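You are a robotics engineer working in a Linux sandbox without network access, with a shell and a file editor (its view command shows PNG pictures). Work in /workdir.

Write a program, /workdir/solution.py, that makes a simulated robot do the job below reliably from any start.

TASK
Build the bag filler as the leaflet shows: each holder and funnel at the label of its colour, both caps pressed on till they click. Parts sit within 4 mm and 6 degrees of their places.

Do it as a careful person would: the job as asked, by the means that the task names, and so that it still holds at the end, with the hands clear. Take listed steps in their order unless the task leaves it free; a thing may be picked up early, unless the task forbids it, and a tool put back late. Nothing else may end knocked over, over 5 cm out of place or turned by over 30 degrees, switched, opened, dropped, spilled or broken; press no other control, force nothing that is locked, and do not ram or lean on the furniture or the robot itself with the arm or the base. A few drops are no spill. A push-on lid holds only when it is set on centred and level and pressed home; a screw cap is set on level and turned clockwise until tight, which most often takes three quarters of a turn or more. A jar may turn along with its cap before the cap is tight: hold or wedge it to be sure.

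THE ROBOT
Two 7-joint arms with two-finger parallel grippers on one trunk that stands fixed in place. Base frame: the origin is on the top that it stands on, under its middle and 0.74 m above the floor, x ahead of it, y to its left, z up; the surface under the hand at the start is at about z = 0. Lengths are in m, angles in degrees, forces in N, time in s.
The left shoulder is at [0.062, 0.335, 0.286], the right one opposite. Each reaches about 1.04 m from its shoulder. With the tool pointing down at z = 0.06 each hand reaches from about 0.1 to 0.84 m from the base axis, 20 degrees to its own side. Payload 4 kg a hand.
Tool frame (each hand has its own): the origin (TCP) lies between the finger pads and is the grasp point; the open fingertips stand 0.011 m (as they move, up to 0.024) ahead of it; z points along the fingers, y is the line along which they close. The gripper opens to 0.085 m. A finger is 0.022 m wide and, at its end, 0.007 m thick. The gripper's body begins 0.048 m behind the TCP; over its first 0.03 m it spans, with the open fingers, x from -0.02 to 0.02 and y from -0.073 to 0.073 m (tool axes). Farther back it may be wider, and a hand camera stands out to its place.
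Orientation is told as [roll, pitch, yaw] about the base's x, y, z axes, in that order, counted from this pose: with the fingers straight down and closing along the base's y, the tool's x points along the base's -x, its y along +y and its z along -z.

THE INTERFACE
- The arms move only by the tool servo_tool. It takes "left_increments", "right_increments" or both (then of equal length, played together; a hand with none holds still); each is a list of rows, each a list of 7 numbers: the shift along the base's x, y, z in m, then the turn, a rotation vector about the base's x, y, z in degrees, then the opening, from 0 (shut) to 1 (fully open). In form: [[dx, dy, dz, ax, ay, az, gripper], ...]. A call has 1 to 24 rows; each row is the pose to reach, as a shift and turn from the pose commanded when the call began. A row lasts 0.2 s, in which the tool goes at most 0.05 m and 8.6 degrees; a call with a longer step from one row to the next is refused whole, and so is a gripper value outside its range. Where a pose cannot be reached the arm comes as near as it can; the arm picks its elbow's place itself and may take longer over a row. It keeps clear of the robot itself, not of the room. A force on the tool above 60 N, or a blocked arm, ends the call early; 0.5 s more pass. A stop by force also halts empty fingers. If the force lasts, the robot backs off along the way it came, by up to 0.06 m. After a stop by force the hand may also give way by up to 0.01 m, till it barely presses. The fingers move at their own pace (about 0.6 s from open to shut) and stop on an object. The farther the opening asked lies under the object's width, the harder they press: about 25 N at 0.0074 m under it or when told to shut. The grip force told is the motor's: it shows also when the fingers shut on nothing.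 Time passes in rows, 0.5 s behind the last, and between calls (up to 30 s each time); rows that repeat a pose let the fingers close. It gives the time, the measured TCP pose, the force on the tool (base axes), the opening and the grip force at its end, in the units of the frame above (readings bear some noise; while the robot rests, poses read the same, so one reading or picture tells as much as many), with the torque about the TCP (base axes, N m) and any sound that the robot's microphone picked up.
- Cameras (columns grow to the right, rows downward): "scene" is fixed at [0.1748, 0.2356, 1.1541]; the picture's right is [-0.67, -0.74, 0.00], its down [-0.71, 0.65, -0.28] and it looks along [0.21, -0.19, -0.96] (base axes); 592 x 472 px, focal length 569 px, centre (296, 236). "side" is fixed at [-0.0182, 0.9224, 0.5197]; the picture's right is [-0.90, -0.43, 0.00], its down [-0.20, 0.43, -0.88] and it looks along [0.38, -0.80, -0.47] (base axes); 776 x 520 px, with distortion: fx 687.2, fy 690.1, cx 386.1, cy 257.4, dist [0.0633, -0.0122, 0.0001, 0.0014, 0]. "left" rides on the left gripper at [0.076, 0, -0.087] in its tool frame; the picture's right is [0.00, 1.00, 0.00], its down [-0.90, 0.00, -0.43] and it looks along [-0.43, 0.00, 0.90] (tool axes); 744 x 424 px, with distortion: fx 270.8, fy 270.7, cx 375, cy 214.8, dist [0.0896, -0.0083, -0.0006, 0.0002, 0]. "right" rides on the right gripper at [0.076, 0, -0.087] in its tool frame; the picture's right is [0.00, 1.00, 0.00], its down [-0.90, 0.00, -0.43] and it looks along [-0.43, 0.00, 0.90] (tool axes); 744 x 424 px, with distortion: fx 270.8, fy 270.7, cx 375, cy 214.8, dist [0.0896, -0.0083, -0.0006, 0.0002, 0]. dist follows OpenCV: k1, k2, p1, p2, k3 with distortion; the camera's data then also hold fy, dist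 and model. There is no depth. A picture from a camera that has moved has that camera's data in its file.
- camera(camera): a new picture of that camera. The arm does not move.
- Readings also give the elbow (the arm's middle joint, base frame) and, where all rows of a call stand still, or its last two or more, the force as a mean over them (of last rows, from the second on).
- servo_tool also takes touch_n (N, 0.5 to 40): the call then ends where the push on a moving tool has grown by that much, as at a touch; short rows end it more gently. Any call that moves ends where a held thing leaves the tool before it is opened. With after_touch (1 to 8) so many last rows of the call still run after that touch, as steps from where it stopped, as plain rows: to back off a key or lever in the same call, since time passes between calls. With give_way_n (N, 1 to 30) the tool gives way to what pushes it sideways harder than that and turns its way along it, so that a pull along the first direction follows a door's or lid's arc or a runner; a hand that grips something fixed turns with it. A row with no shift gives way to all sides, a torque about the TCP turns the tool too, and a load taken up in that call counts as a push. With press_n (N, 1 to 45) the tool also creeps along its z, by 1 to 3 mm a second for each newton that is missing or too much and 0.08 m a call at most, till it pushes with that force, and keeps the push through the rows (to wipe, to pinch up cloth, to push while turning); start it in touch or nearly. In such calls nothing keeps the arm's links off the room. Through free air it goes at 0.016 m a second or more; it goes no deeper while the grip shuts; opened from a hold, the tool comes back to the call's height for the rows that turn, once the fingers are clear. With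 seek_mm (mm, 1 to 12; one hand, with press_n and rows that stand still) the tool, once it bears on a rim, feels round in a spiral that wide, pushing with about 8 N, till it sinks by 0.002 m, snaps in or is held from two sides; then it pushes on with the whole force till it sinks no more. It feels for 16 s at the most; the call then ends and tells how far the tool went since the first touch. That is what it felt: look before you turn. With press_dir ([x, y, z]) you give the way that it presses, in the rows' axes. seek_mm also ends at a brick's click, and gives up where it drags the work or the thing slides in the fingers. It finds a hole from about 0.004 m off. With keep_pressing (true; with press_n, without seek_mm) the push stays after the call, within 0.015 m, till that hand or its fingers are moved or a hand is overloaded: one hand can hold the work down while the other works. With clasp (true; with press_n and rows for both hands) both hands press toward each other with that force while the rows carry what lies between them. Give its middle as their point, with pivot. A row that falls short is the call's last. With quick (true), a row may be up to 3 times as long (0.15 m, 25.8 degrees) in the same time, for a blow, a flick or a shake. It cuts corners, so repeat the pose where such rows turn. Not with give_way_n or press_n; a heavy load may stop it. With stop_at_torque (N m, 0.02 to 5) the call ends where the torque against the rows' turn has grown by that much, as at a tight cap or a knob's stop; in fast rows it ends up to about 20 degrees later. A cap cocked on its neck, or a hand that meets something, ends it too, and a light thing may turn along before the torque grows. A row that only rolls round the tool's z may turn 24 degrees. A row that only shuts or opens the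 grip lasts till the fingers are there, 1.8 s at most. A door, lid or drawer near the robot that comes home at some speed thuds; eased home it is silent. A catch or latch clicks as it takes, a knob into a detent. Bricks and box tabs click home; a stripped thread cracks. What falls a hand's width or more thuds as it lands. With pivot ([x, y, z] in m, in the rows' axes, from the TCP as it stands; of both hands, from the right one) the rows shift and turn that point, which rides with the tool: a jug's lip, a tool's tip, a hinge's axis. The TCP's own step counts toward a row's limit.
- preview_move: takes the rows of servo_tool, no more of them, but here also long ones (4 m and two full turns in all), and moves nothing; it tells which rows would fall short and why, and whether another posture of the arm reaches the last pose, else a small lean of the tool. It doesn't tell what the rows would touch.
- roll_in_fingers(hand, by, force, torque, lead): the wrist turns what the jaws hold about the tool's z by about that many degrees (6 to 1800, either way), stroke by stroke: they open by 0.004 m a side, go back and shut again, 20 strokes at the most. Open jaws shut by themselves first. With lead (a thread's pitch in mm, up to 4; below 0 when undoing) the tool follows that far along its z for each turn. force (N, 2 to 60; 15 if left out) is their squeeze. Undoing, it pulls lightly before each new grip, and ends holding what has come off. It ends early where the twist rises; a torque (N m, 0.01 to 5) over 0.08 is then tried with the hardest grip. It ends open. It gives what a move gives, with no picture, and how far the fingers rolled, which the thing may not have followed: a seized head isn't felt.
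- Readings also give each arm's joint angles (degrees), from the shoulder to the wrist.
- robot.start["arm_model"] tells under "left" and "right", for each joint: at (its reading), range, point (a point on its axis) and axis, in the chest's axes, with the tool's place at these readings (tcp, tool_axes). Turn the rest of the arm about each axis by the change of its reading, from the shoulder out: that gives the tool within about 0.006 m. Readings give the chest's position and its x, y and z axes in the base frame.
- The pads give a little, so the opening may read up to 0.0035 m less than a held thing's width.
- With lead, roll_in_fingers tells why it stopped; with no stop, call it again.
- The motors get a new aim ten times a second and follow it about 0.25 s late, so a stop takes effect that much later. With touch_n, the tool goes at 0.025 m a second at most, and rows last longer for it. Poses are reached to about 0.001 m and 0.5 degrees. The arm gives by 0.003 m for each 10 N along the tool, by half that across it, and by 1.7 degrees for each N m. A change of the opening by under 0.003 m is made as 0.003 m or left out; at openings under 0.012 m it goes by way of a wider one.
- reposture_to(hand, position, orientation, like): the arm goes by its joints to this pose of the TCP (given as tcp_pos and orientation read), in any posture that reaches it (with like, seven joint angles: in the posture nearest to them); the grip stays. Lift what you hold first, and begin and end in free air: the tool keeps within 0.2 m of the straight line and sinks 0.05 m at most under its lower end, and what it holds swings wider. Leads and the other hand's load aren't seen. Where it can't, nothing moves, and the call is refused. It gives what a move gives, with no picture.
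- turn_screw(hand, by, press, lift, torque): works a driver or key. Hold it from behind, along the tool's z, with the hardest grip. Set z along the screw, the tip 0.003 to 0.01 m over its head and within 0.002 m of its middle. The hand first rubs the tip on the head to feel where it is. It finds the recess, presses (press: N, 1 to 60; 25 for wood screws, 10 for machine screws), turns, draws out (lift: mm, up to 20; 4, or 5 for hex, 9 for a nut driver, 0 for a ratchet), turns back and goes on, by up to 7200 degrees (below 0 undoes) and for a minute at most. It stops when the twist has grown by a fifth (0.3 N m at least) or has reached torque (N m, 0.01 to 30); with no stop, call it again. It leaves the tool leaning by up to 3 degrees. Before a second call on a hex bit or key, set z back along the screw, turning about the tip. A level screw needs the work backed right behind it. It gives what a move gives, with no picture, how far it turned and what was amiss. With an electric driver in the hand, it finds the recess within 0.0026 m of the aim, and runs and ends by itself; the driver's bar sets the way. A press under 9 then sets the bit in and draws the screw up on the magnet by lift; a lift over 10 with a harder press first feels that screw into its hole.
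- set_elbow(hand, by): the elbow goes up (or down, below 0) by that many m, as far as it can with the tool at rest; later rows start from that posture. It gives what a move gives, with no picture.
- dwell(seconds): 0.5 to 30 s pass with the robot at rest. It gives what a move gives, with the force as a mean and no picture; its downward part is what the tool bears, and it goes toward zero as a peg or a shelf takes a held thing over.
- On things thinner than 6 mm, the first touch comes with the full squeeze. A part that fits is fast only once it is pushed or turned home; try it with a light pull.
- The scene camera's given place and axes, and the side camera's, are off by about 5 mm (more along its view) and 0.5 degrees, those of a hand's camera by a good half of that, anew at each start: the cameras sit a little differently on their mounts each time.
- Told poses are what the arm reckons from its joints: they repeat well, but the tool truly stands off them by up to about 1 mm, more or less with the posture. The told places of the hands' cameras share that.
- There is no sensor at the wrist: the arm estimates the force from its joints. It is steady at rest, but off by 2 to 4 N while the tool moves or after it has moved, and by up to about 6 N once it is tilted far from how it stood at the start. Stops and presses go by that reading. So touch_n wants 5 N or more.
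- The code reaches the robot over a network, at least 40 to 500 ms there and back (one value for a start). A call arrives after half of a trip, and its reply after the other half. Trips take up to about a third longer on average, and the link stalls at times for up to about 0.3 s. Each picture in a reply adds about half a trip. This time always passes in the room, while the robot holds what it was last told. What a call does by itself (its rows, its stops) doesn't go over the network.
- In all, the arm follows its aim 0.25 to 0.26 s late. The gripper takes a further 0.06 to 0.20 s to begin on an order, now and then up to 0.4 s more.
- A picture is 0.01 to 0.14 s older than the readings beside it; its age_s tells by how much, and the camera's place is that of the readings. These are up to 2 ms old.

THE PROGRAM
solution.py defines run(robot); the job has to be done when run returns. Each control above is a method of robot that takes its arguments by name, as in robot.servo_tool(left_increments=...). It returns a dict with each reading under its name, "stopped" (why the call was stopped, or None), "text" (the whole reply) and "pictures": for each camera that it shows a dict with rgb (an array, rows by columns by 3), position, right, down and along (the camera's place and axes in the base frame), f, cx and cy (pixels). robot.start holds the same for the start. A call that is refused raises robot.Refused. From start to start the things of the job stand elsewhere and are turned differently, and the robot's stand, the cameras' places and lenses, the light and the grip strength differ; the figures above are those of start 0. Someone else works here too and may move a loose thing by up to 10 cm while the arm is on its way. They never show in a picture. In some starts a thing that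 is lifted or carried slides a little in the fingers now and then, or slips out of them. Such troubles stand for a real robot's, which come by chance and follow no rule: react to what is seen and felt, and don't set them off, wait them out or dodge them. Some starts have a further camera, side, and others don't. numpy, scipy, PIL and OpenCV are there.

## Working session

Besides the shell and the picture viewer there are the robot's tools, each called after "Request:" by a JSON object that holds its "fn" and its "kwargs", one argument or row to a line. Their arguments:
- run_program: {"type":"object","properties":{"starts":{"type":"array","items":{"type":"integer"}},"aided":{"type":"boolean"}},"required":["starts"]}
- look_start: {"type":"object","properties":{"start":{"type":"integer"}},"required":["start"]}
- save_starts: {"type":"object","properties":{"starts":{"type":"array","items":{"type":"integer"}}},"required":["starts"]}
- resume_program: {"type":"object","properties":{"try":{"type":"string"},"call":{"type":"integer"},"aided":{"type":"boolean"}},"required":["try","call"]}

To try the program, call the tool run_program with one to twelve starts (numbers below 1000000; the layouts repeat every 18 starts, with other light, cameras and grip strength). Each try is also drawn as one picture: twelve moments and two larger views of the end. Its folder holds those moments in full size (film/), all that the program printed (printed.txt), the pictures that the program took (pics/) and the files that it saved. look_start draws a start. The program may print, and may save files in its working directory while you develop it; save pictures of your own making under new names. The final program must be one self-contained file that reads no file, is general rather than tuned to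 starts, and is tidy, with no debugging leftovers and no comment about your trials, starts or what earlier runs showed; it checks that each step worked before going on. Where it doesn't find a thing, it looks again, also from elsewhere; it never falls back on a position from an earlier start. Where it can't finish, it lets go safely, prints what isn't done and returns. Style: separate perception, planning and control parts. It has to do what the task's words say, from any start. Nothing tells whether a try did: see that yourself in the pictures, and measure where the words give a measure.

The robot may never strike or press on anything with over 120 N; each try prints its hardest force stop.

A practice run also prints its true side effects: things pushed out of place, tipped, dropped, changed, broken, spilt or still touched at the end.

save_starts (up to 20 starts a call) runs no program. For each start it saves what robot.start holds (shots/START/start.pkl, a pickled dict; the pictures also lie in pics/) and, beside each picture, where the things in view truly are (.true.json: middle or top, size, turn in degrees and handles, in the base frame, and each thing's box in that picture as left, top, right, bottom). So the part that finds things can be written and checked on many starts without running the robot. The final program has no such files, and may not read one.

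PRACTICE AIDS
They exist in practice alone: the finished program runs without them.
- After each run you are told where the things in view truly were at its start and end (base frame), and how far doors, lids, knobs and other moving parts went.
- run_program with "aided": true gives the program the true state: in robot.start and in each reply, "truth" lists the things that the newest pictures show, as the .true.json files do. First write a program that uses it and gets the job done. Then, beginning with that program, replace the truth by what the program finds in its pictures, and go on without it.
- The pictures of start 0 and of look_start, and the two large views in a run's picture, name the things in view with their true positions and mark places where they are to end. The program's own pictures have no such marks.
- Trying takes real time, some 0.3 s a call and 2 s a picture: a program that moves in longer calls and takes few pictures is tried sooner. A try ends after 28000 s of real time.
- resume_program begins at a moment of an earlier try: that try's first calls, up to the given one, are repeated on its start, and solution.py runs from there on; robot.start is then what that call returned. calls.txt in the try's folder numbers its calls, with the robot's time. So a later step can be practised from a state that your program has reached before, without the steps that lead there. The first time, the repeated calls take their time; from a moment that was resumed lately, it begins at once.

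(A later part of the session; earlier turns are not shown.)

```bash
cd /workdir; cat src/60_hand.py src/70_job.py
```

```text
# ======================================================================================================
# Control: one hand
# ======================================================================================================

class Setback(Exception):
    """A step did not work out; the job looks again, at the place if one is given, and goes on from what it sees."""

    def __init__(self, reason, place=None):
        super().__init__(reason)
        self.place = place


@dataclass
class Load:
    """What a hand holds, how it holds it, and the stance in which it took it."""
    thing: Thing
    grip: Grip
    origin: Stance


class Link:
    """The robot, and its newest readings."""

    def __init__(self, robot):
        self.robot, self.readings = robot, robot.start

    def call(self, control, **arguments):
        self.readings = getattr(self.robot, control)(**arguments)
        return self.readings


class Hand:
    """One arm with its gripper. The aim is the pose that the robot was last told, from which it counts its rows."""

    ROW_METRES, ROW_DEGREES, MOST_ROWS = 0.036, 6.5, 23
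    GIVE = np.array([0.00015, 0.00015, 0.0003])

    def __init__(self, link, name):
        self.link, self.name, self.arm = link, name, Kinematics(name)
        self.aim, self.asked_opening = self.pose, FULL_OPENING
        self.load, self.snapped = None, False

    def read(self, what):
        return self.link.readings[f"{self.name}_{what}"]

    @property
    def pose(self):
        pose = shift(*self.read("tcp_pos"))
        pose[:3, :3] = Rotation.from_euler("xyz", self.read("orientation"), degrees=True).as_matrix()
        return pose @ TOOL_DOWN

    @property
    def posture(self):
        return np.array(self.read("joint angles"))

    @property
    def opening(self):
        return self.read("grip_width")

    def is_at(self, goal, metres=0.004, degrees=2.0):
        return are_near(self.pose, goal, metres, degrees)

    def _call(self, control, goal, **arguments):
        """Makes a call that ends at the goal unless it is stopped; gives the reason of a stop, or ''."""
        reply = self.link.call(control, **arguments)
        stopped = reply["stopped"] or ""
        reached = not stopped and self.is_at(goal, 0.002, 1.0)
        self.aim = nudged(goal, 0.2 * step_between(goal, self.pose)) if reached else self.pose
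        self.snapped |= any(sound in str(reply.get("heard")) for sound in ("snap", "click"))
        if self.load and self.opening < self.load.grip.width - 0.0055:
            name, self.load = self.load.thing.kind.name, None
            raise Setback(f"the {name} has slipped out of the {self.name} hand", self.pose[:3, 3])
        return stopped

    def servo(self, poses, **options):
        """Takes the tool through the poses, one row each."""
        grip = float(np.clip(self.asked_opening / FULL_OPENING, 0, 1))
        steps = [step_between(self.aim, pose) for pose in poses]
        rows = [[*step[:3].tolist(), *np.degrees(step[3:]).tolist(), grip] for step in steps]
        return self._call("servo_tool", poses[-1], **{f"{self.name}_increments": rows}, **options)

    def glide(self, poses, **options):
        """Takes the tool through any number of poses, and brings it to rest."""
        for first in range(0, len(poses), self.MOST_ROWS):
            piece = list(poses[first:first + self.MOST_ROWS])
            stopped = self.servo(piece + piece[-1:], **options)
            if stopped:
                return stopped
        return ""

    def feel(self, goal, row, newtons):
        """Takes the tool straight towards the goal till it meets that much force; whether it did."""
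        return bool(self.glide(pose_line(self.aim, goal, row, 2.0), touch_n=newtons))

    def move(self, goal):
        """Takes the tool straight to the goal, through free air."""
        for _ in range(3):
            start = self.aim
            self._mind(self.glide(pose_line(start, goal, 0.02, 4.0)), start)
            if self.is_at(goal, 0.002, 1.0):
                return
        raise Setback(f"the {self.name} hand doesn't get where it should")

    def _mind(self, stopped, came_from):
        """Backs off from whatever has stopped the arm in free air."""
        if stopped and "left the tool" not in stopped:
            place = self.pose[:3, 3]
            self.glide(pose_line(self.aim, came_from, 0.01, 2.0)[:3])
            raise Setback(f"the {self.name} arm has met something", place)

    def press(self, newtons, **options):
        """Pushes down with that force, then eases off where the tool has got to."""
        self.servo([self.aim] * 10, press_n=newtons, press_dir=[0, 0, -1], **options)
        pose = self.pose
        self.aim = pose @ shift(*-self.GIVE * (self.read("force") @ pose[:3, :3]))
        self.glide(pose_line(self.aim, pose, 0.003, 2.0))

    def set_opening(self, opening):
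        self.asked_opening = opening
        self.servo([self.aim] * 2)

    def reposture(self, posture):
        """Takes the arm to the posture by its joints; whether the robot would."""
        start, goal = self.aim, self.arm.tool(posture)
        angles = Rotation.from_matrix((goal @ TOOL_DOWN)[:3, :3]).as_euler("xyz", degrees=True)
        try:
            self._mind(self._call("reposture_to", goal, hand=self.name, position=goal[:3, 3].tolist(),
                                  orientation=angles.tolist(), like=posture.tolist()), start)
        except self.link.robot.Refused:
            return False
        return True

    def _rows_along(self, route):
        """The tool poses of a route, thinned out to what the arm covers in one row each."""
        poses = [pose for a, b in itertools.pairwise([self.aim, *self.arm.chain(route)[0]])
                 for pose in pose_line(a, b, self.ROW_METRES / 2, self.ROW_DEGREES / 2)]
        rows = [self.aim]
        for pose, following in itertools.pairwise(poses):
            if not are_near(rows[-1], following, self.ROW_METRES, self.ROW_DEGREES):
                rows.append(pose)
        return rows[1:] + poses[-1:]

    def _run(self, space, route, arrived):
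        """Runs a route, putting the elbow back on it where it has drifted, till it ends or the arm falls short."""
        done = 0
        while done < len(route):
            count = space.safe_drift(self.posture, route[done:])
            if count:
                done += count
                rows = [self.aim, *self._rows_along(route[done - count:done])]
                stopped = self.glide(rows[1:])
                self._mind(stopped, rows[max(np.argmin([apart(row, self.pose)[0] for row in rows]) - 2, 0)])
                if stopped:
                    return
            else:
                ahead = range(min(done + 10, len(route)), done, -1)
                done = next((end for end in ahead if space.passable(self.posture, route[end - 1])), done + 1)
            drifted = np.abs(self.posture - route[done - 1]).max() > 6 and not (done == len(route) and arrived())
            if (drifted or not count) and not self.reposture(route[done - 1]):
                return

    def travel(self, space, goal, onward=()):
        """Goes to a pose (or a posture) through free air, ending so that the onward poses can be reached."""
        def arrived():
            if np.ndim(goal) == 1:
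                return np.abs(self.arm.links(self.posture)[1] - self.arm.links(goal)[1]).max() < 0.04
            return self.is_at(goal) and space.lead_on(self.posture, onward, space.LEAST_LINK_GAP)[0]

        for attempt in range(4):
            if arrived():
                return True
            route = space.route(self.posture, goal, onward, seed=attempt)
            if route is not None:
                self._run(space, route, arrived)
            elif attempt:
                return False
        return arrived()


# ======================================================================================================
# Control: looking and getting about
# ======================================================================================================

SURVEY = {
    "right": [(0.42, -0.34, 180), (0.42, -0.14, 180), (0.42, 0.06, 180), (0.28, 0.02, 180), (0.28, -0.16, 180),
              (0.28, -0.36, 180), (0.33, -0.36, 90), (0.33, -0.2, 90), (0.33, -0.04, 90)],
    "left": [(0.42, 0.2, 180), (0.42, 0.45, 180), (0.42, 0.68, 180), (0.28, 0.7, 180), (0.28, 0.48, 180),
             (0.28, 0.24, 180), (0.33, 0.22, 270), (0.33, 0.4, 270), (0.33, 0.58, 270)]}
SURVEY_SHIFTS = ((0, 0, 0), (-0.04, -0.08, 35), (0.07, 0.08, -35))


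class Scout:
    """Takes the hands through free air, and keeps the scene up to date from their cameras."""

    def __init__(self, robot):
        self.link = Link(robot)
        self.hands = {name: Hand(self.link, name) for name in HANDS}
        self.mounts = {name: np.eye(4) for name in HANDS}
        self.room = read_room([View(robot.start["pictures"][name], self.mounts[name], FULL_OPENING) for name in HANDS])
        self.scene, self.survey_shifts = None, itertools.cycle(SURVEY_SHIFTS)

    def look(self, hand):
        picture = self.link.robot.camera(camera=hand.name)["pictures"][hand.name]
        return View(picture, self.mounts[hand.name], hand.opening)

    def space(self, hand, wary=False):
        """The hand's obstacles. When wary, they cover the whole table as high as a missing part may stand."""
        idle = self.hands[other_hand(hand.name)]
        solids = self.room.solids + idle.arm.solids(idle.posture)
        if self.scene is None:
            solids += self.room.unseen(UPRIGHT.shape.high[2]) + self.room.unseen_leaflet
        else:
            solids += solids_of(self.scene.things, rough_solids)
            if wary and self.scene.missing():
                solids += self.room.unseen(max(kind.shape.high[2] for kind, _ in self.scene.missing()))
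        riders = gripper_spheres(hand.opening)
        return Space(hand.arm, solids, np.vstack([riders, load_spheres(hand.load)]) if hand.load else riders)

    def park(self, hand):
        return hand.travel(self.space(hand, wary=True), PARKED[hand.name])

    def alone(self, name):
        """That hand, with the other arm out of its way."""
        hand, idle = self.hands[name], self.hands[other_hand(name)]
        if not self.park(idle):
            self.park(hand)
            self.park(idle)
        return hand

    def go(self, hand, goal, onward=()):
        if not hand.travel(self.space(hand), goal, onward):
            raise Setback(f"the {hand.name} arm found no way")

    def views_from(self, name, choices):
        """For each list of tool poses, a view from the first that the hand can get to."""
        hand, views = self.alone(name), []
        for poses in choices:
            space = self.space(hand, wary=True)
            free = sphere_gaps(space.solids, poses, space.riders) > TRAVEL_GAP
            if any(hand.travel(space, pose) for pose in itertools.compress(poses, free)):
                views.append(self.look(hand))
        return views

    def nearer_hand(self, place):
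        return min(HANDS, key=lambda name: np.linalg.norm(self.hands[name].arm.shoulder - place))

    def views_of(self, target, distances, bearings=(-50, 50), name=None):
        """Views of a place from several sides, by default with the nearer hand. Bearing 0 looks out from its shoulder."""
        name = name or self.nearer_hand(target)
        outward = heading(target - self.hands[name].arm.shoulder)
        return self.views_from(name, [viewpoints(target, distances, outward + bearing) for bearing in bearings])

    def survey(self):
        """Views of the whole table, each time from other places."""
        dx, dy, turned = next(self.survey_shifts)
        return [view for name, stations in SURVEY.items() for view in self.views_from(name, [
            [shift(x + dx, y + dy, z) @ turn(Z, yaw + turned) @ TOOL_DOWN for z in (0.21, 0.25, 0.29)]
            for x, y, yaw in stations])]

    def explore(self):
        """Finds the room, the base and all parts, and the cameras' true mounts."""
        views, mounts = [], list(self.mounts.values())
        for _ in SURVEY_SHIFTS:
            views += self.survey()
            self.room = read_room(views)
            base = self.scene.base if self.scene else find_base(views)
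            if base:
                calibrate(base, views, mounts)
                self.scene = Scene(self.room, base, views)
                self.scene.revise(views)
                if not self.scene.missing():
                    break
        if self.scene is None:
            raise Setback("the base is nowhere to be seen")
        near = [view for name in HANDS for view in self.views_of(base.middle, (0.2, 0.24, 0.28), (-80, 0, 80), name)]
        calibrate(base, views + near, mounts, (0.006, 0.002))
        self.scene.refit(views + near)

    def search(self, place=None):
        """Looks round the place, if there is one, and then all over the table while something is missing."""
        views = []
        if place is not None:
            views = self.views_of(place * [1, 1, 0], (0.25, 0.29, 0.33, 0.38), (-75, 0, 75))
            self.scene.revise(views)
        for _ in range(2):
            if self.scene.missing() or self.scene.base.doubted:
                views += self.survey()
                self.scene.revise(views)

    def inspect(self, thing):
        """Has a close look at how a loose thing rests."""
        views = self.views_of(thing.middle, (0.17, 0.2, 0.24, 0.28))
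        if not views or not self.scene.identify(thing, views):
            raise Setback(f"the {thing.kind.name} is no longer where it was", thing.middle)


# ======================================================================================================
# Control: taking and setting parts
# ======================================================================================================

SQUEEZE, TOUCH, ENTRY_HEIGHT = 0.008, 6.0, 0.006


class Fitter:
    """Carries out transfers, and checks each part of them."""

    def __init__(self, scout):
        self.scout, self.scene = scout, scout.scene

    def carry_out(self, transfer):
        hand = self.scout.alone(transfer.taking.hand)
        self.take(hand, transfer.taking)
        self.put(hand, transfer.setting, transfer.slot)

    def take(self, hand, stance):
        thing = stance.thing
        self.scout.go(hand, stance.hover, [stance.tool, stance.above])
        hand.set_opening(stance.opening)
        view = self.scout.look(hand)
        self._expect(thing, self.scene.still_has(thing, view, 0.006), "is not as it was seen before")
        self._mind_neighbours(thing, view)
        hand.move(stance.hover)
        try:
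            self._grasp(hand, stance)
        except Setback:
            self._let_go(hand, stance)
            raise
        hand.move(stance.above)

    def _grasp(self, hand, stance):
        thing, width = stance.thing, stance.grip.width
        hand.feel(stance.tool, 0.005, TOUCH)
        self._expect(thing, hand.is_at(stance.tool, 0.003), "can't be reached with the fingers")
        self._expect(thing, self.scene.still_has(thing, self.scout.look(hand), 0.003), "isn't between the fingers")
        hand.set_opening(max(width - SQUEEZE, 0))
        self._expect(thing, -0.0045 < hand.opening - width < 0.003, "has not been gripped properly")
        x, _, z = carry(inverse(stance.tool), hand.pose[:3, 3])
        self._expect(thing, not hand.feel(shift(z=0.012) @ hand.aim, 0.004, 2 * TOUCH) or hand.opening < width - 0.0055,
                     "doesn't come free")
        self.scene.loose.remove(thing)
        hand.load = Load(thing, Grip(stance.grip.tool @ shift(x, 0, z), width), stance)

    @staticmethod
    def _expect(thing, condition, otherwise):
        if not condition:
            thing.doubted = True
            raise Setback(f"the {thing.kind.name} {otherwise}")

    def _mind_neighbours(self, thing, view, held=()):
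        """Makes sure that the loose things round about are still where they were."""
        for other in self.scene.loose:
            if other is not thing and np.linalg.norm(other.middle - thing.middle) < 0.2:
                self._expect(other, not self.scene.is_gone(other, [view], held), "near by seems to have been moved")

    def _let_go(self, hand, stance):
        hand.load = None
        hand.set_opening(stance.opening)
        clear = hand.aim @ shift(z=-stance.back)
        if hand.feel(hand.aim @ shift(z=-0.02), 0.005, 2 * TOUCH):
            hand.set_opening(min(stance.opening + 0.008, FULL_OPENING))
        hand.move(clear)

    def _lined_up(self, hand, stance, slot):
        """The stance, set right for how the load sits in the fingers and, given a slot, for where that is."""
        view, load = self.scout.look(hand), hand.load
        held = seen_in_hand(load.thing.at(hand.pose @ inverse(load.grip.tool)), view)
        grip = load.grip = Grip(inverse(held.pose) @ hand.pose, load.grip.width)
        goal = self.scene.locate(slot, view, held) if slot else stance.thing
        if goal is None:
            raise Setback(f"the place for the {slot.name} is not where it was", stance.thing.middle)
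        if are_near(grip.tool, stance.grip.tool, 0.004, 4) and misfit(goal, stance.thing.pose)[0] < 0.006:
            return replace(stance, grip=grip, thing=goal)
        fresh = Planner(self.scene).setting(hand.name, grip, goal)
        if fresh is None:
            raise Setback(f"the {goal.kind.name} has slid too far in the fingers")
        hand.move(shift(z=max(fresh.above[2, 3] - hand.aim[2, 3], 0.005)) @ hand.aim)
        self.scout.go(hand, fresh.above, [fresh.tool, fresh.hover])
        return self._lined_up(hand, fresh, slot)

    def put(self, hand, stance, slot=None):
        thing, sighted = hand.load.thing, slot
        if slot and slot.kind is DECK:
            if not any(hand.travel(self.scout.space(hand), stance.above @ shift(y=aside)) for aside in (0.07, -0.07)):
                raise Setback("the base can't be seen past the deck")
            stance, sighted = self._lined_up(hand, stance, slot), None
        self.scout.go(hand, stance.above, [stance.tool, stance.hover])
        stance = self._lined_up(hand, stance, sighted)
        if slot:
            stance = self._insert(hand, stance, slot, sighted)
        else:
            self._lower(hand, stance, 0)
        self._let_go(hand, stance)
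        thing.pose, thing.examined = stance.thing.pose, False
        self.scene.loose.append(thing)
        if slot:
            self.confirm(hand, thing, slot)
        else:
            thing.doubted = not self.scene.still_has(thing, self.scout.look(hand), 0.006)

    @staticmethod
    def _lower(hand, stance, depth):
        """Lowers the load till it rests on something; how far above its seat that is."""
        hand.move(shift(z=depth + ENTRY_HEIGHT) @ stance.tool)
        hand.feel(shift(z=-0.004) @ stance.tool, 0.002, TOUCH)
        return hand.pose[2, 3] - stance.tool[2, 3]

    def _insert(self, hand, stance, slot, sighted):
        """Lowers the load into the slot; where it lands on the rim, the hand feels round for the way in."""
        slack = 0.005 if slot.kind is CAP else 0.0028
        hand.snapped = False
        for spiral in (3, 5, 5):
            hand.move(shift(z=slot.depth + ENTRY_HEIGHT) @ stance.tool)
            stance = self._lined_up(hand, stance, sighted)
            if self._lower(hand, stance, slot.depth) > slack:
                hand.press(9, seek_mm=spiral)
            if hand.pose[2, 3] - stance.tool[2, 3] < slack:
                for newtons in (20, 27) if slot.kind is CAP else ():
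                    if not hand.snapped:
                        hand.press(newtons)
                return stance
            hand.feel(shift(z=stance.tool[2, 3] + slot.depth + ENTRY_HEIGHT - hand.aim[2, 3]) @ hand.aim, 0.004, 2 * TOUCH)
        raise Setback(f"the {slot.name} would not go in")

    def confirm(self, hand, thing, slot):
        """Sees that the thing sits in the slot; a cap counts once it has clicked."""
        sits = self.scene.sits_in(thing, slot, self.scout.look(hand))
        if slot.kind is CAP:
            sits = hand.snapped or sits and self.press_home(hand, thing)
        self._expect(thing, sits, "doesn't sit right in its place")
        self.scene.seat(thing, slot)

    def press_home(self, hand, cap):
        """Presses on a cap with the shut fingertips; whether it clicked or won't go any farther."""
        stance = Planner(self.scene, [cap]).setting(hand.name, FINGERTIPS_ON_CAP, cap, 10)
        if stance is None:
            return False
        self.scout.go(hand, stance.hover, [stance.tool])
        hand.set_opening(0)
        hand.snapped = False
        hand.feel(shift(z=-0.004) @ stance.tool, 0.003, TOUCH)
        hand.press(38)
        home = hand.snapped or abs(hand.pose[2, 3] - stance.tool[2, 3]) < 0.0015
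        hand.move(stance.hover)
        return home

    def unload(self, hand):
        """Sets what the hand holds back where it was taken, or else at a free spot, or else straight down."""
        load, planner = hand.load, Planner(self.scene)
        hand.feel(shift(z=0.03) @ hand.aim, 0.005, 2 * TOUCH)
        places = itertools.chain([load.thing.at(load.origin.thing.pose)], planner.rests(load.thing, hand.name))
        stance = next(filter(None, (planner.setting(hand.name, load.grip, place) for place in places)), None)
        if stance:
            self.put(hand, stance)
        else:
            hand.feel(shift(z=-hand.aim[2, 3]) @ hand.aim, 0.005, TOUCH)
            self._let_go(hand, load.origin)


# ======================================================================================================
# Control: the job
# ======================================================================================================

MOST_TRIES_A_PART = 10


class Job:
    """Fills the slots step by step, and after a setback goes on from what the cameras then show."""

    def __init__(self, robot):
        self.scout = Scout(robot)

    def advance(self, chance):
        scene, fitter = self.scout.scene, Fitter(self.scout)
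        for thing in list(scene.loose):
            odd = thing.pose[2, 2] < 0.995 and not thing.examined and any(slot.takes(thing) for slot in scene.open_slots())
            if odd or thing.doubted:
                self.scout.inspect(thing)
        for thing, slot in itertools.product(scene.loose, scene.open_slots()):
            if slot.takes(thing) and scene.is_in(thing, slot):
                hand = self.scout.alone(self.scout.nearer_hand(thing.middle))
                if slot.kind is not CAP or fitter.press_home(hand, thing):
                    return scene.seat(thing, slot)
        transfer = next_transfer(scene, chance)
        if transfer is None:
            raise Setback(f"no way was found to bring the {scene.open_slots()[0].name} to its place")
        fitter.carry_out(transfer)

    def recover(self, setback):
        for hand in self.scout.hands.values():
            if hand.load:
                Fitter(self.scout).unload(hand)
        self.scout.search(setback.place)

    def build(self):
        self.scout.explore()
        scene, setback, tries, most_seated = self.scout.scene, None, 0, 0
        while scene.open_slots() and tries < MOST_TRIES_A_PART:
            try:
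                if setback:
                    self.recover(setback)
                self.advance(np.random.default_rng(tries) if tries > 2 else None)
                setback = None
            except Setback as error:
                print(f"Setback: {error}.")
                setback = error
            tries = 0 if len(scene.seated) > most_seated else tries + 1
            most_seated = max(most_seated, len(scene.seated))

    def finish(self):
        for hand in self.scout.hands.values():
            self.scout.park(hand)
        scene = self.scout.scene
        undone = [slot.name for slot in scene.slots if slot not in scene.seated] if scene else ["all parts"]
        print(f"Not in place: {', '.join(undone)}." if undone else "The bag filler is built.")


def run(robot):
    job = Job(robot)
    try:
        job.build()
    except Setback as setback:
        print(f"Giving up: {setback}.")
    job.finish()
```

```bash
cd /workdir; cat src/00_head.py src/10_shapes.py src/12_things.py src/20_view.py src/24_fit.py
```

```text
"""Builds the bag filler: holders, uprights, deck, caps, funnels and stoppers, in the leaflet's order.

The file has five parts: geometry, the models of the things, perception (pictures -> poses),
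planning (poses -> grasps and arm paths) and control (the moves, their checks and the job itself).
Lengths are in m, angles in degrees, and a pose is a 4 x 4 matrix in the robot's base frame.
"""
import itertools
from collections import Counter
from dataclasses import dataclass, replace
from functools import cache, cached_property
from operator import attrgetter, itemgetter

import cv2
import numpy as np
from scipy import ndimage
from scipy.linalg import block_diag
from scipy.sparse import csr_matrix
from scipy.sparse.csgraph import dijkstra
from scipy.spatial.transform import Rotation
from scipy.special import softmax

# ======================================================================================================
# Geometry
# ======================================================================================================

X, Y, Z = np.eye(3)


def shift(x=0.0, y=0.0, z=0.0):
    pose = np.eye(4)
    pose[:3, 3] = x, y, z
    return pose


def turn(axis, degrees):
    pose = np.eye(4)
    pose[:3, :3] = Rotation.from_rotvec(np.asarray(axis, float) * np.radians(degrees)).as_matrix()
    return pose


def frame(x_axis, y_axis, z_axis, origin):
    pose = np.eye(4)
    pose[:3] = np.column_stack([x_axis, y_axis, z_axis, origin])
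    return pose


def inverse(pose):
    result = np.eye(4)
    result[:3, :3] = pose[:3, :3].T
    result[:3, 3] = -pose[:3, :3].T @ pose[:3, 3]
    return result


def carry(pose, points):
    """Points given in the pose's frame, in the frame outside."""
    return np.asarray(points) @ pose[:3, :3].T + pose[:3, 3]


def unit(vectors):
    return vectors / np.maximum(np.linalg.norm(vectors, axis=-1, keepdims=True), 1e-12)


def nudged(pose, step):
    """The pose shifted by step[:3] and turned about its own origin by step[3:] (radians, outer axes)."""
    result = pose.copy()
    result[:3, :3] = Rotation.from_rotvec(step[3:]).as_matrix() @ pose[:3, :3]
    result[:3, 3] += step[:3]
    return result


def step_between(start, end):
    """The step for which nudged(start, step) is end."""
    return np.r_[end[:3, 3] - start[:3, 3], Rotation.from_matrix(end[:3, :3] @ start[:3, :3].T).as_rotvec()]


def angle_between(a, b):
    return np.degrees(np.arccos(np.clip(unit(a) @ unit(b), -1, 1)))


def apart(a, b):
    """How far two poses lie apart, in m and in degrees."""
    step = step_between(a, b)
    return np.linalg.norm(step[:3]), np.degrees(np.linalg.norm(step[3:]))


def are_near(a, b, metres, degrees):
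    return bool(np.all(np.less(apart(a, b), (metres, degrees))))


def levelled(pose):
    """The pose with its z upright."""
    return nudged(pose, np.r_[0, 0, 0, unit(np.cross(pose[:3, 2], Z)) * np.radians(angle_between(pose[:3, 2], Z))])


def heading(direction):
    return np.degrees(np.arctan2(direction[1], direction[0]))


def level_direction(degrees):
    return np.array([np.cos(np.radians(degrees)), np.sin(np.radians(degrees)), 0.0])


@dataclass
class Solid:
    """A box with rounded upright corners; with corners as large as it is wide, a cylinder."""
    pose: np.ndarray
    half: tuple
    corner: float = 0.0

    def moved(self, pose):
        return Solid(pose @ self.pose, self.half, self.corner)


def box(xs, ys, zs):
    spans = np.array([xs, ys, zs], float)
    return Solid(shift(*spans.mean(1)), tuple(np.ptp(spans, axis=1) / 2))


def cylinder(radius, zs, x=0.0, y=0.0):
    return Solid(shift(x, y, np.mean(zs)), (radius, radius, np.ptp(zs) / 2), radius)


def distance_to(solids, points, reach=0.12):
    """Signed distance from each point to the nearest solid; at most reach."""
    flat = points.reshape(-1, 3)
    nearest = np.full(len(flat), reach)
    low, high = flat.min(0) - reach, flat.max(0) + reach
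    for solid in solids:
        axes, middle = solid.pose[:3, :3], solid.pose[:3, 3]
        extent = np.abs(axes) @ solid.half
        if (middle + extent < low).any() or (middle - extent > high).any():
            continue
        x, y, z = np.abs(axes.T @ (flat - middle).T) - np.array(solid.half)[:, None]
        x, y = x + solid.corner, y + solid.corner
        side = np.hypot(np.maximum(x, 0), np.maximum(y, 0)) + np.minimum(np.maximum(x, y), 0) - solid.corner
        gap = np.hypot(np.maximum(side, 0), np.maximum(z, 0)) + np.minimum(np.maximum(side, z), 0)
        np.minimum(nearest, gap, out=nearest)
    return nearest.reshape(points.shape[:-1])


# ======================================================================================================
# Models: shapes
# ======================================================================================================

class Loft:
    """A body through a stack of rounded rectangles, given in mm as height, half length, half width, corner."""

    def __init__(self, rings, x=0.0, y=0.0):
        self.rings, self.middle = np.array(rings, float) / 1000, np.array([x, y, 0]) / 1000

    def depth(self, points):
        """About how far inside the points lie; below zero outside."""
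        x, y, z = np.moveaxis(points - self.middle, -1, 0)
        heights = self.rings[:, 0]
        half_x, half_y, corner = (np.interp(z, heights, column) for column in self.rings.T[1:])
        x, y = np.abs(x) - half_x + corner, np.abs(y) - half_y + corner
        side = np.hypot(np.maximum(x, 0), np.maximum(y, 0)) + np.minimum(np.maximum(x, y), 0) - corner
        return np.minimum(-side, np.minimum(z - heights[0], heights[-1] - z))

    def mesh(self):
        """Corner points by ring and by turn, closed at both ends, and the normals of the faces between them."""
        count = 48 if self.rings[:, 3].any() else 4
        angles = (np.arange(count) + 0.5) * 2 * np.pi / count
        outward = np.column_stack([np.cos(angles), np.sin(angles)])
        rings = np.vstack([self.rings[0] * [1, 0, 0, 0], self.rings, self.rings[-1] * [1, 0, 0, 0]])[:, None]
        flat = np.sign(outward) * (rings[..., 1:3] - rings[..., 3:]) + outward * rings[..., 3:]
        corners = np.dstack([flat, np.broadcast_to(rings[..., 0], flat.shape[:2])]) + self.middle
        turned = np.roll(corners, -1, axis=1)
        return corners, unit(np.cross(turned[1:] - corners[:-1], corners[1:] - turned[:-1]))


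def turned_loft(profile, x=0.0, y=0.0):
    """A round body from pairs of height and radius."""
    return Loft([(z, radius, radius, radius) for z, radius in profile], x, y)


def slab(length, width, zs, corner=0.0, x=0.0, y=0.0):
    return Loft([(z, length / 2, width / 2, corner) for z in zs], x, y)


class Shape:
    """Bodies, less their hollows, with printed patches on them; and the edges that a picture may show."""

    def __init__(self, bodies, hollows=(), patches=(), spacing=0.0015):
        self.bodies, self.hollows = bodies, hollows
        self.corners = np.vstack([body.mesh()[0].reshape(-1, 3) for body in bodies])
        self.low, self.high = self.corners.min(0), self.corners.max(0)
        self.middle = (self.low + self.high) / 2
        edges = [self._edges(loft) for loft in (*bodies, *hollows)] + [self._outline(patch) for patch in patches]
        starts, ends, first, second, printed = map(np.concatenate, zip(*edges))
        counts = np.ceil(np.linalg.norm(ends - starts, axis=1) / spacing - 1e-6).astype(int)
        counts[((first * second).sum(1) > 0.9999) & ~printed] = 0
        which = np.repeat(np.arange(len(counts)), counts)
        shares = (np.arange(len(which)) - (np.cumsum(counts) - counts)[which] + 0.5) / counts[which]
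        self.points = starts[which] + shares[:, None] * (ends - starts)[which]
        self.tangents, self.faces = unit(ends - starts)[which], np.stack([first[which], second[which]])
        self.printed, self.creased = printed[which], (self.faces[0] * self.faces[1]).sum(1) < 0.6
        scattered = np.random.default_rng(0).uniform(self.low, self.high, (2000, 3))
        self.core = scattered[self.depth(scattered) > 0.001][:40]

    def _edges(self, loft):
        corners, normals = loft.mesh()
        if loft in self.hollows:
            mouths = self.depth(corners[[0, -1], 0] + [-0.0004 * Z, 0.0004 * Z]) < 0
            normals[[0, -1]] *= np.where(mouths, -1, 1)[:, None, None]
            normals = -normals
        around = corners[1:-1], np.roll(corners, -1, axis=1)[1:-1], normals[:-1], normals[1:]
        upward = corners[:-1], corners[1:], np.roll(normals, 1, axis=1), normals
        columns = [np.vstack([a.reshape(-1, 3), b.reshape(-1, 3)]) for a, b in zip(around, upward)]
        return *columns, np.zeros(len(columns[0]), bool)

    @staticmethod
    def _outline(patch):
        ring = patch.mesh()[0][1]
        up = np.tile(Z, (len(ring), 1))
        return ring, np.roll(ring, -1, axis=0), up, up, np.ones(len(ring), bool)

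    def depth(self, points):
        inside = np.max([body.depth(points) for body in self.bodies], axis=0)
        for hollow in self.hollows:
            inside = np.minimum(inside, -hollow.depth(points))
        return inside

    def resting(self, tipped):
        """The pose in which the shape, turned so, lies on the plane z = 0 with its middle over the origin."""
        x, y, _ = carry(tipped, self.middle)
        return shift(-x, -y, -carry(tipped, self.corners)[:, 2].min()) @ tipped

    def hides(self, eye, points, margin=0.00015, steps=40):
        """Which of the points the shape hides from the eye; all in the shape's own frame."""
        rays = eye - points
        bounds = (np.array([self.low, self.high])[:, None] - points) / np.where(rays == 0, 1e-9, rays)
        enter, leave = np.maximum(bounds.min(0).max(1), 0), np.minimum(bounds.max(0).min(1), 1)
        hidden = enter < leave
        shares = np.linspace(enter[hidden], leave[hidden], steps + 1)[1:, :, None]
        hidden[hidden] = (self.depth(points[hidden] + shares * rays[hidden]) > margin).any(0)
        return hidden

    def edges_from(self, eye):
        """The edge points that face the eye, as indices, and which of them are rims with a gap behind."""
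        facing = ((eye - self.points) * self.faces).sum(2) > 0
        rim = facing[0] != facing[1]
        chosen = np.flatnonzero(rim | (facing[0] & (self.creased | self.printed)))
        return chosen, rim[chosen] | self.printed[chosen]


# ======================================================================================================
# Models: the things of the job (sizes in mm, each about the middle of its underside)
# ======================================================================================================

COLOURS = ("red", "yellow", "green")
STATIONS, ENDS = (-80, 0, 80), (-138, 138)
BOARD_TOP = 0.008


@dataclass(eq=False)
class Kind:
    """A kind of thing. It looks the same again after period degrees about its own axis, where 0 means round.
    Tips are the ways it can rest, upright first; seen_at are heights at which it then shows its material."""
    name: str
    shape: Shape
    period: int
    tips: tuple = (np.eye(4),)
    seen_at: tuple = ()

    @property
    def may_lean(self):
        return self.shape.high[2] < 0.06


LABELS = [slab(66, 22, (26, 26), x=x, y=-36) for x in STATIONS]
BASE = Kind("base", Shape(
    [slab(320, 104, (2, 26), 5)],
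    [slab(53.5, 37.5, (18, 26), x=x) for x in STATIONS] + [slab(12.7, 40.8, (2, 26), x=x) for x in ENDS],
    LABELS, spacing=0.002), 360)
HOLDER = Kind("holder", Shape(
    [Loft([(0, 24.7, 16.7, 1), (1.3, 25.85, 17.85, 2), (52, 25.85, 17.85, 2)])], [slab(46.6, 30.8, (3, 52), 1)]),
    180, (np.eye(4), turn(X, 90), turn(Y, 90), turn(X, 180)), (0.035, 0.02))
UPRIGHT = Kind("upright", Shape(
    [Loft([(0, 4.7, 18.7, 0), (1.5, 6, 20, 0), (20, 6, 20, 0), (20, 6, 29, 0), (118, 6, 29, 0)]),
     turned_loft([(118, 5), (137.5, 5), (140, 3.4)])]),
    180, (np.eye(4), turn(Y, 90), turn(X, 90)), (0.08, 0.015))
DECK = Kind("deck", Shape(
    [slab(308, 58, (0, 10), 6)],
    [turned_loft([(0, 18.7), (10, 18.7)], x) for x in STATIONS] + [turned_loft([(0, 5.6), (10, 5.6)], x) for x in ENDS],
    spacing=0.002), 180)
CAP = Kind("cap", Shape(
    [turned_loft([(0, 11.1), (15.8, 11.1), (17.6, 9.3), (19, 3.5)])], [turned_loft([(0, 5.5), (13, 5.5)])],
    spacing=0.001), 0, (np.eye(4), turn(Y, 88), turn(Y, 180)), (0.016, 0.034))
FUNNEL = Kind("funnel", Shape(
    [turned_loft([(0, 14), (30.5, 14), (36.5, 18), (44, 18), (44, 23), (66, 29), (84, 29)])],
    [turned_loft([(0, 11), (44, 11), (47, 11.7), (47, 19.6), (66, 26.4), (84, 26.4)])]),
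    0, (np.eye(4), turn(Y, 77), turn(Y, 180)), (0.07, 0.03))
STOPPER = Kind("stopper", Shape(
    [turned_loft([(0, 8), (4, 10.2), (16, 10.2), (16, 15.5), (18, 15.5), (23, 4), (58, 4), (58, 7), (60, 8.9),
                  (77, 8.9), (78, 8)])], spacing=0.001),
    0, (np.eye(4), turn(Y, 96.5), turn(Y, 180)), (0.078, 0.025, 0.012))
FUNNEL_BOARD = Kind("funnel board", Shape(
    [slab(270, 320, (0, 8))] + [turned_loft([(8, 15), (20, 15)], x, -12) for x in (-88, 0, 88)]
    + [turned_loft([(8, 9.5), (25, 9.5)], x, 95) for x in (-88, 0, 88)],
    [turned_loft([(8, 11), (20, 11)], x, -12) for x in (-88, 0, 88)], spacing=0.003), 360)
FRAME_BOARD = Kind("frame board", Shape(
    [slab(270, 320, (0, 8))] + [slab(6, 36, (8, 22), x=x + side, y=70) for x in (-95, -20) for side in (-9.5, 9.5)]
    + [slab(72, 8, (8, 16), x=85, y=y) for y in (-115, 115)], spacing=0.003), 360)
BOARDS = FUNNEL_BOARD, FRAME_BOARD
LEAFLET = Kind("leaflet", Shape([slab(420, 324, (0, 4))], spacing=0.004), 360, (turn(X, 54),))

# ======================================================================================================
# Perception: pictures
# ======================================================================================================

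DIRECTIONS = 8
MATERIALS = (*COLOURS, "brown", "black", "white")
PALM_SPHERES = [(0.006, y, -0.068, 0.013) for y in (-0.024, -0.012, 0, 0.012, 0.024)]


class View:
    """A picture of a hand's camera. The mount is that camera's error of place, shared by all its pictures."""

    def __init__(self, picture, mount, opening):
        self.rgb = np.asarray(picture["rgb"], np.uint8)
        axes = Rotation.from_matrix(np.column_stack([picture[name] for name in ("right", "down", "along")]))
        self.told, self.mount = frame(*axes.as_matrix().T, picture["position"]), mount
        self.focal = np.array([picture["f"], picture.get("fy", picture["f"])])
        self.centre = np.array([picture["cx"], picture["cy"]])
        self.lens = picture.get("dist", np.zeros(5))
        self.tool = self.told @ inverse(CAMERA_MOUNT)
        spheres = gripper_spheres(opening)
        self.gripper = np.vstack([spheres[spheres[:, 2] > -0.088], PALM_SPHERES])

    @property
    def pose(self):
        return self.told @ self.mount

    @property
    def eye(self):
        return self.pose[:3, 3]

    @cached_property
    def colours(self):
        return self.rgb.astype(np.float32)

    def shades(self):
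        """Logarithms of the colours over the colour of the table, so that light and cast count little."""
        pixels = self.colours[::4, ::4][self.open_pixels[::4, ::4] > 0] + 5
        tints = np.ptp(np.log(pixels), axis=1)
        pixels = pixels[(tints < np.quantile(tints, 0.3) + 0.05)]
        white = np.median(pixels[pixels.sum(1) >= np.median(pixels.sum(1))], axis=0)
        return np.log(self.colours / white + 0.04)

    @cached_property
    def layers(self):
        """Maps, from 0 to 255, of the edges in each direction and of each material."""
        shades = self.shades()
        edges = edge_maps(shades)
        maps = [*edges, *material_maps(shades, edges.max(0))]
        return (255 * np.array(maps) * self.open_pixels).astype(np.uint8)

    def project(self, points):
        """Pixel places (column, row) of points; far off the picture for those that the camera cannot face."""
        x, y, depth = np.moveaxis(carry(inverse(self.pose), points), -1, 0)
        ahead = depth > 0.55 * np.hypot(x, y)
        depth = np.where(ahead, depth, 1.0)
        x, y = np.where(ahead, x / depth, -2.0), np.where(ahead, y / depth, -2.0)
        k1, k2, p1, p2, k3 = self.lens
        square = x * x + y * y
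        radial = 1 + square * (k1 + square * (k2 + square * k3))
        return np.stack([x * radial + 2 * p1 * x * y + p2 * (square + 2 * x * x),
                         y * radial + p1 * (square + 2 * y * y) + 2 * p2 * x * y], -1) * self.focal + self.centre

    def framed(self, pixels, border=4):
        return ((pixels > border) & (pixels < np.array(self.rgb.shape[1::-1]) - 1 - border)).all(-1)

    def past_gripper(self, points, margin=0.002):
        """Which points the hand's own fingers leave in sight."""
        rays, middles = points.reshape(-1, 3) - self.eye, carry(self.tool, self.gripper[:, :3]) - self.eye
        lengths = np.linalg.norm(rays, axis=1, keepdims=True)
        along = rays / lengths @ middles.T
        depth = (self.gripper[:, 3] + margin) ** 2 - (middles ** 2).sum(1) + along ** 2
        hidden = (depth > 0) & (along - np.sqrt(np.maximum(depth, 0)) < lengths)
        return ~hidden.any(1).reshape(points.shape[:-1])

    @cached_property
    def open_pixels(self):
        """A mask of the pixels that look past the gripper."""
        rows, columns = self.rgb.shape[:2]
        pixels = np.stack(np.meshgrid(np.arange(1.5, columns, 4), np.arange(1.5, rows, 4)), -1)
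        rays = cv2.undistortPoints(((pixels - self.centre) / self.focal).reshape(-1, 1, 2), np.eye(3), self.lens)
        far = carry(self.pose, np.insert(rays[:, 0], 2, 1.0, axis=1)).reshape(*pixels.shape[:2], 3)
        mask = cv2.resize(self.past_gripper(far).astype(np.uint8), (columns, rows), interpolation=cv2.INTER_NEAREST)
        return cv2.erode(mask, np.ones((5, 5)), borderValue=0)

    def lookup(self, image, points):
        """The image's values where the points show, and whether they show at all."""
        pixels = self.project(points)
        return sample(image, pixels), sample(self.open_pixels, pixels) > 0

    def material_at(self, material, points):
        values, shown = self.lookup(self.layers[DIRECTIONS + MATERIALS.index(material)], points)
        return values / 255, shown


def ramp(values, zero, one):
    return np.clip((values - zero) / (one - zero), 0, 1)


def material_maps(shades, edges):
    """How much each pixel looks like each of the materials."""
    red, green, blue = cv2.split(cv2.GaussianBlur(shades, (0, 0), 0.8))
    warm, sallow, light = red - green, green - blue, np.maximum(red, green)
    grey = ramp(np.hypot(warm, 0.6 * sallow), 0.15, 0.07)
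    reds, yellows = ramp(warm - 0.5 * sallow, 0.25, 0.42), ramp(sallow - warm, 0.3, 0.55) * ramp(warm, 0, 0.12)
    browns = ramp(light, -0.45, -0.8) * ramp(warm, 0.18, 0.28) * (1 - reds) * (1 - yellows)
    whites = grey * ramp(light, -0.9, -0.55) * ramp(cv2.GaussianBlur(edges, (0, 0), 3), 0.03, 0.25)
    return reds, yellows, ramp(warm, -0.06, -0.2) * ramp(sallow, 0.05, 0.2), browns, grey * ramp(light, -0.6, -1), whites


def edge_maps(shades):
    """For each direction across an edge, how clearly such an edge runs at or next to each pixel."""
    smooth = cv2.GaussianBlur(np.logaddexp(shades, np.float32(-2)), (0, 0), 0.9)
    across, down = (cv2.Sobel(smooth, -1, dx, 1 - dx, scale=1 / 8) for dx in (1, 0))
    total, even, skew = (cv2.GaussianBlur(cv2.transform(product, np.ones((1, 3))), (0, 0), 0.9) for product in (
        across ** 2 + down ** 2, across ** 2 - down ** 2, 2 * across * down))
    strength = np.sqrt(np.hypot(even, skew))
    ridge = np.maximum(strength - cv2.GaussianBlur(strength, (0, 0), 2.5), 0) ** 2
    clear = ridge / (ridge + 0.012 ** 2)
    angles = 2 * np.pi * np.arange(DIRECTIONS, dtype=np.float32) / DIRECTIONS
    aligned = [np.maximum(even * np.cos(angle) + skew * np.sin(angle), 0) / (total + 1e-9) for angle in angles]
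    return np.array([cv2.GaussianBlur(cv2.dilate(clear * share ** 2, np.ones((3, 3))), (0, 0), 1) for share in aligned])


def direction_of(normals):
    """Which of the edge maps holds edges with these normals (column, row)."""
    return np.round(np.arctan2(normals[..., 1], normals[..., 0]) / np.pi * DIRECTIONS).astype(int) % DIRECTIONS


def sample(image, pixels):
    """The image's values at pixel places of any shape; zero outside."""
    flat = pixels.reshape(-1, 2).astype(np.float32)
    padded = np.resize(flat, (len(flat) // 512 + 1, 512, 2))
    values = cv2.remap(image, padded, None, cv2.INTER_LINEAR).reshape(-1, *image.shape[2:])
    return values[:len(flat)].reshape(pixels.shape[:-1] + image.shape[2:])


def ground_grid(xs, ys, z=0.0):
    return np.stack(np.broadcast_arrays(xs[:, None], ys[None], z), -1)


def find_wall(views, outward, span):
    """How far out the table meets a wall: a long straight step from light to dark. None if none shows."""
    offsets, along = np.arange(*span, 0.003), np.arange(-0.9, 0.9, 0.01)
    points = offsets[:, None, None] * outward + along[:, None] * np.cross(Z, outward)
    support = np.zeros((len(offsets) - 9, len(along)), bool)
    for view in views:
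        shades, shown = view.lookup(view.shades(), points)
        runs = np.lib.stride_tricks.sliding_window_view(np.where(shown, shades.mean(-1), np.nan), 10, axis=0)
        step = runs[..., :4].min(-1) - runs[..., 6:].max(-1)
        support |= (step > 0.1) & (np.ptp(runs[..., :4], axis=-1) < step) & (np.ptp(shades[:-9], axis=-1) < 0.3)
    lengths = ndimage.uniform_filter1d(support.sum(1) * 0.01, 3)
    return offsets[np.argmax(lengths)] + 0.0135 if lengths.max() > 0.1 else None

# ======================================================================================================
# Perception: fitting shapes to the edges in pictures
# ======================================================================================================

PIXEL_SLIPS = np.array([slip for slip in itertools.product(np.arange(-1.5, 2, 0.5), repeat=2) if np.hypot(*slip) < 1.6])


@dataclass(eq=False)
class Thing:
    """A thing and its pose. It is examined once it was seen from near, and doubted while it needs another look."""
    kind: Kind
    pose: np.ndarray
    colour: str = ""
    examined: bool = False
    doubted: bool = False

    @property
    def shape(self):
        return self.kind.shape

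    @property
    def middle(self):
        return carry(self.pose, self.shape.middle)

    def at(self, pose):
        return Thing(self.kind, pose, self.colour)

    def hides(self, eye, points):
        inward = inverse(self.pose)
        return self.shape.hides(carry(inward, eye), carry(inward, points))


class Sighting:
    """The edges of one thing that one picture should show."""

    def __init__(self, view, thing, others=(), gap=3.0):
        self.view, self.thing = view, thing
        shape = thing.shape
        chosen, rim = shape.edges_from(carry(inverse(thing.pose), view.eye))
        self.points, self.tangents, self.rim = shape.points[chosen], shape.tangents[chosen], rim
        pixels, normals = self.in_picture()
        cells = np.column_stack([pixels // gap, np.abs(normals[:, 0]) > 0.7, rim]) @ [4, 4096, 2, 1]
        keep = np.unique(cells, return_index=True)[1]
        keep = keep[view.framed(pixels[keep])]
        places = carry(thing.pose, self.points[keep])
        shown = view.past_gripper(places)
        for blocker in (thing, *others):
            shown[shown] = ~blocker.hides(view.eye, places[shown])
        self._keep(keep[shown])

    def _keep(self, which):
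        self.points, self.tangents, self.rim = self.points[which], self.tangents[which], self.rim[which]

    def __len__(self):
        return len(self.points)

    def in_picture(self):
        """Where the edge points show, and the directions across the edges there."""
        pixels, ahead = self.view.project(carry(self.thing.pose, [self.points, self.points + 0.0002 * self.tangents]))
        return pixels, unit(ahead - pixels)[:, ::-1] * [1, -1]

    def crossings(self, reach):
        """Along a line across each edge: where the picture has edges (pixels), their clearness and their contrast."""
        pixels, normals = self.in_picture()
        offsets = np.arange(-reach - 2, reach + 2.1, 0.5)
        lines = pixels[:, None] + offsets[:, None] * normals[:, None]
        beside = normals[:, None, ::-1] * [1, -1]
        colours = sample(self.view.colours, np.stack([lines - 1.2 * beside, lines, lines + 1.2 * beside])).mean(0)
        slopes = np.linalg.norm(colours[:, 3:] - colours[:, :-3], axis=2)
        before, here, after = slopes[:, :-2], slopes[:, 1:-1], slopes[:, 2:]
        offsets = offsets[1:-4] + 0.75 + 0.25 * (after - before) / np.maximum(2 * here - before - after, 1e-6)
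        contrast = np.where((here > before) & (here >= after), here / (colours.mean(2)[:, 2:-3] + 30), 0)
        return np.clip(offsets, -reach - 1, reach + 1), contrast ** 2 / (contrast ** 2 + 0.07 ** 2), contrast

    def match(self, reach):
        """How far across each edge the picture's own edge lies, in pixels, and how clear it is, from 0 to 1."""
        offsets, clearness, contrast = self.crossings(reach)
        best = np.arange(len(self)), (clearness * contrast ** 0.3 / (1 + 2 * (offsets / reach) ** 2)).argmax(1)
        return offsets[best], clearness[best]

    def equations(self, reach):
        """Misses in pixels, their weights, and how a shift of each edge point in the room would change them."""
        misses, clearness = self.match(reach)
        places, normals = carry(self.thing.pose, self.points), self.in_picture()[1]
        moved = self.view.project(places + 0.0001 * np.vstack([np.zeros(3), np.eye(3)])[:, None])
        slopes = ((moved[1:] - moved[0]) * normals).sum(2).T / 0.0001
        weights = clearness * np.where(self.rim, 1, 0.4) / (1 + (misses / (0.3 * reach)) ** 2) ** 2
        return misses, weights, slopes, places

    def agreement(self):
        """For each edge point, how well the picture bears it out, from 0 to 1. As a whole it may be a little off."""
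        offsets, clearness, _ = self.crossings(2.5)
        best = np.arange(len(self))[:, None], np.argsort(-clearness, axis=1)[:, :2]
        misses = offsets[best] - (PIXEL_SLIPS @ self.in_picture()[1].T)[..., None]
        fits = (clearness[best] * np.exp(-0.5 * (misses / 0.65) ** 2)).max(2)
        return fits[np.argmax(fits.sum(1))]


def stiffness(spreads, axes=np.eye(3)):
    """How firmly a pose is believed, from its spreads along (m) and about (degrees) the axes."""
    both = np.kron(np.eye(2), axes)
    return both @ np.diag(np.r_[spreads[:3], np.radians(spreads[3:])] ** -2.0) @ both.T


LOOSE = stiffness((0.02, 0.02, 0.004, 8, 8, 20))
FLAT = stiffness((0.02, 0.02, 0.0003, 0.1, 0.1, 20))
ROUGHLY_FLAT = stiffness((0.02, 0.02, 0.004, 0.5, 0.5, 3))
MOUNT_BELIEF = stiffness((0.003, 0.003, 0.005, 0.3, 0.3, 0.3))
VIEW_BELIEF = stiffness((0.0004, 0.0004, 0.0004, 0.05, 0.05, 0.05))
WIDE = (9, 7, 5, 4, 3, 2, 2)


def moments(slopes, places, pivot):
    """From the effects of shifting points, the effects of shifting them all and of turning them about a pivot."""
    return np.hstack([slopes, np.cross(places - pivot, slopes)])


def fit(thing, views, belief=LOOSE, others=(), reaches=(6, 4, 3, 2, 2), expected=None):
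    """Moves the thing till its edges lie on those in the views; belief ties it to the expected pose."""
    expected = thing.pose if expected is None else expected
    for reach in reaches:
        offset = step_between(nudged(expected, np.zeros(6)), thing.pose)
        offset[:3] = thing.middle - carry(expected, thing.shape.middle)
        matrix, vector = belief.copy(), -belief @ offset
        if not thing.kind.period:
            matrix[3:, 3:] += 1e7 * np.outer(thing.pose[:3, 2], thing.pose[:3, 2])
        for sighting in sightings(thing, views, others):
            misses, weights, slopes, places = sighting.equations(reach)
            rows = moments(slopes, places, thing.middle)
            weighted = rows.T * weights * min(1, 60 / len(sighting)) ** 0.5
            matrix, vector = matrix + weighted @ rows, vector + weighted @ misses
        centring = shift(*thing.shape.middle)
        thing.pose = nudged(thing.pose @ centring, np.linalg.solve(matrix, vector)) @ inverse(centring)
    return thing


def sightings(thing, views, others=()):
    others = [other for other in others if other is not thing and other.kind not in BOARDS]
    return [sighting for sighting in (Sighting(view, thing, others) for view in views) if len(sighting) >= 8]
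```

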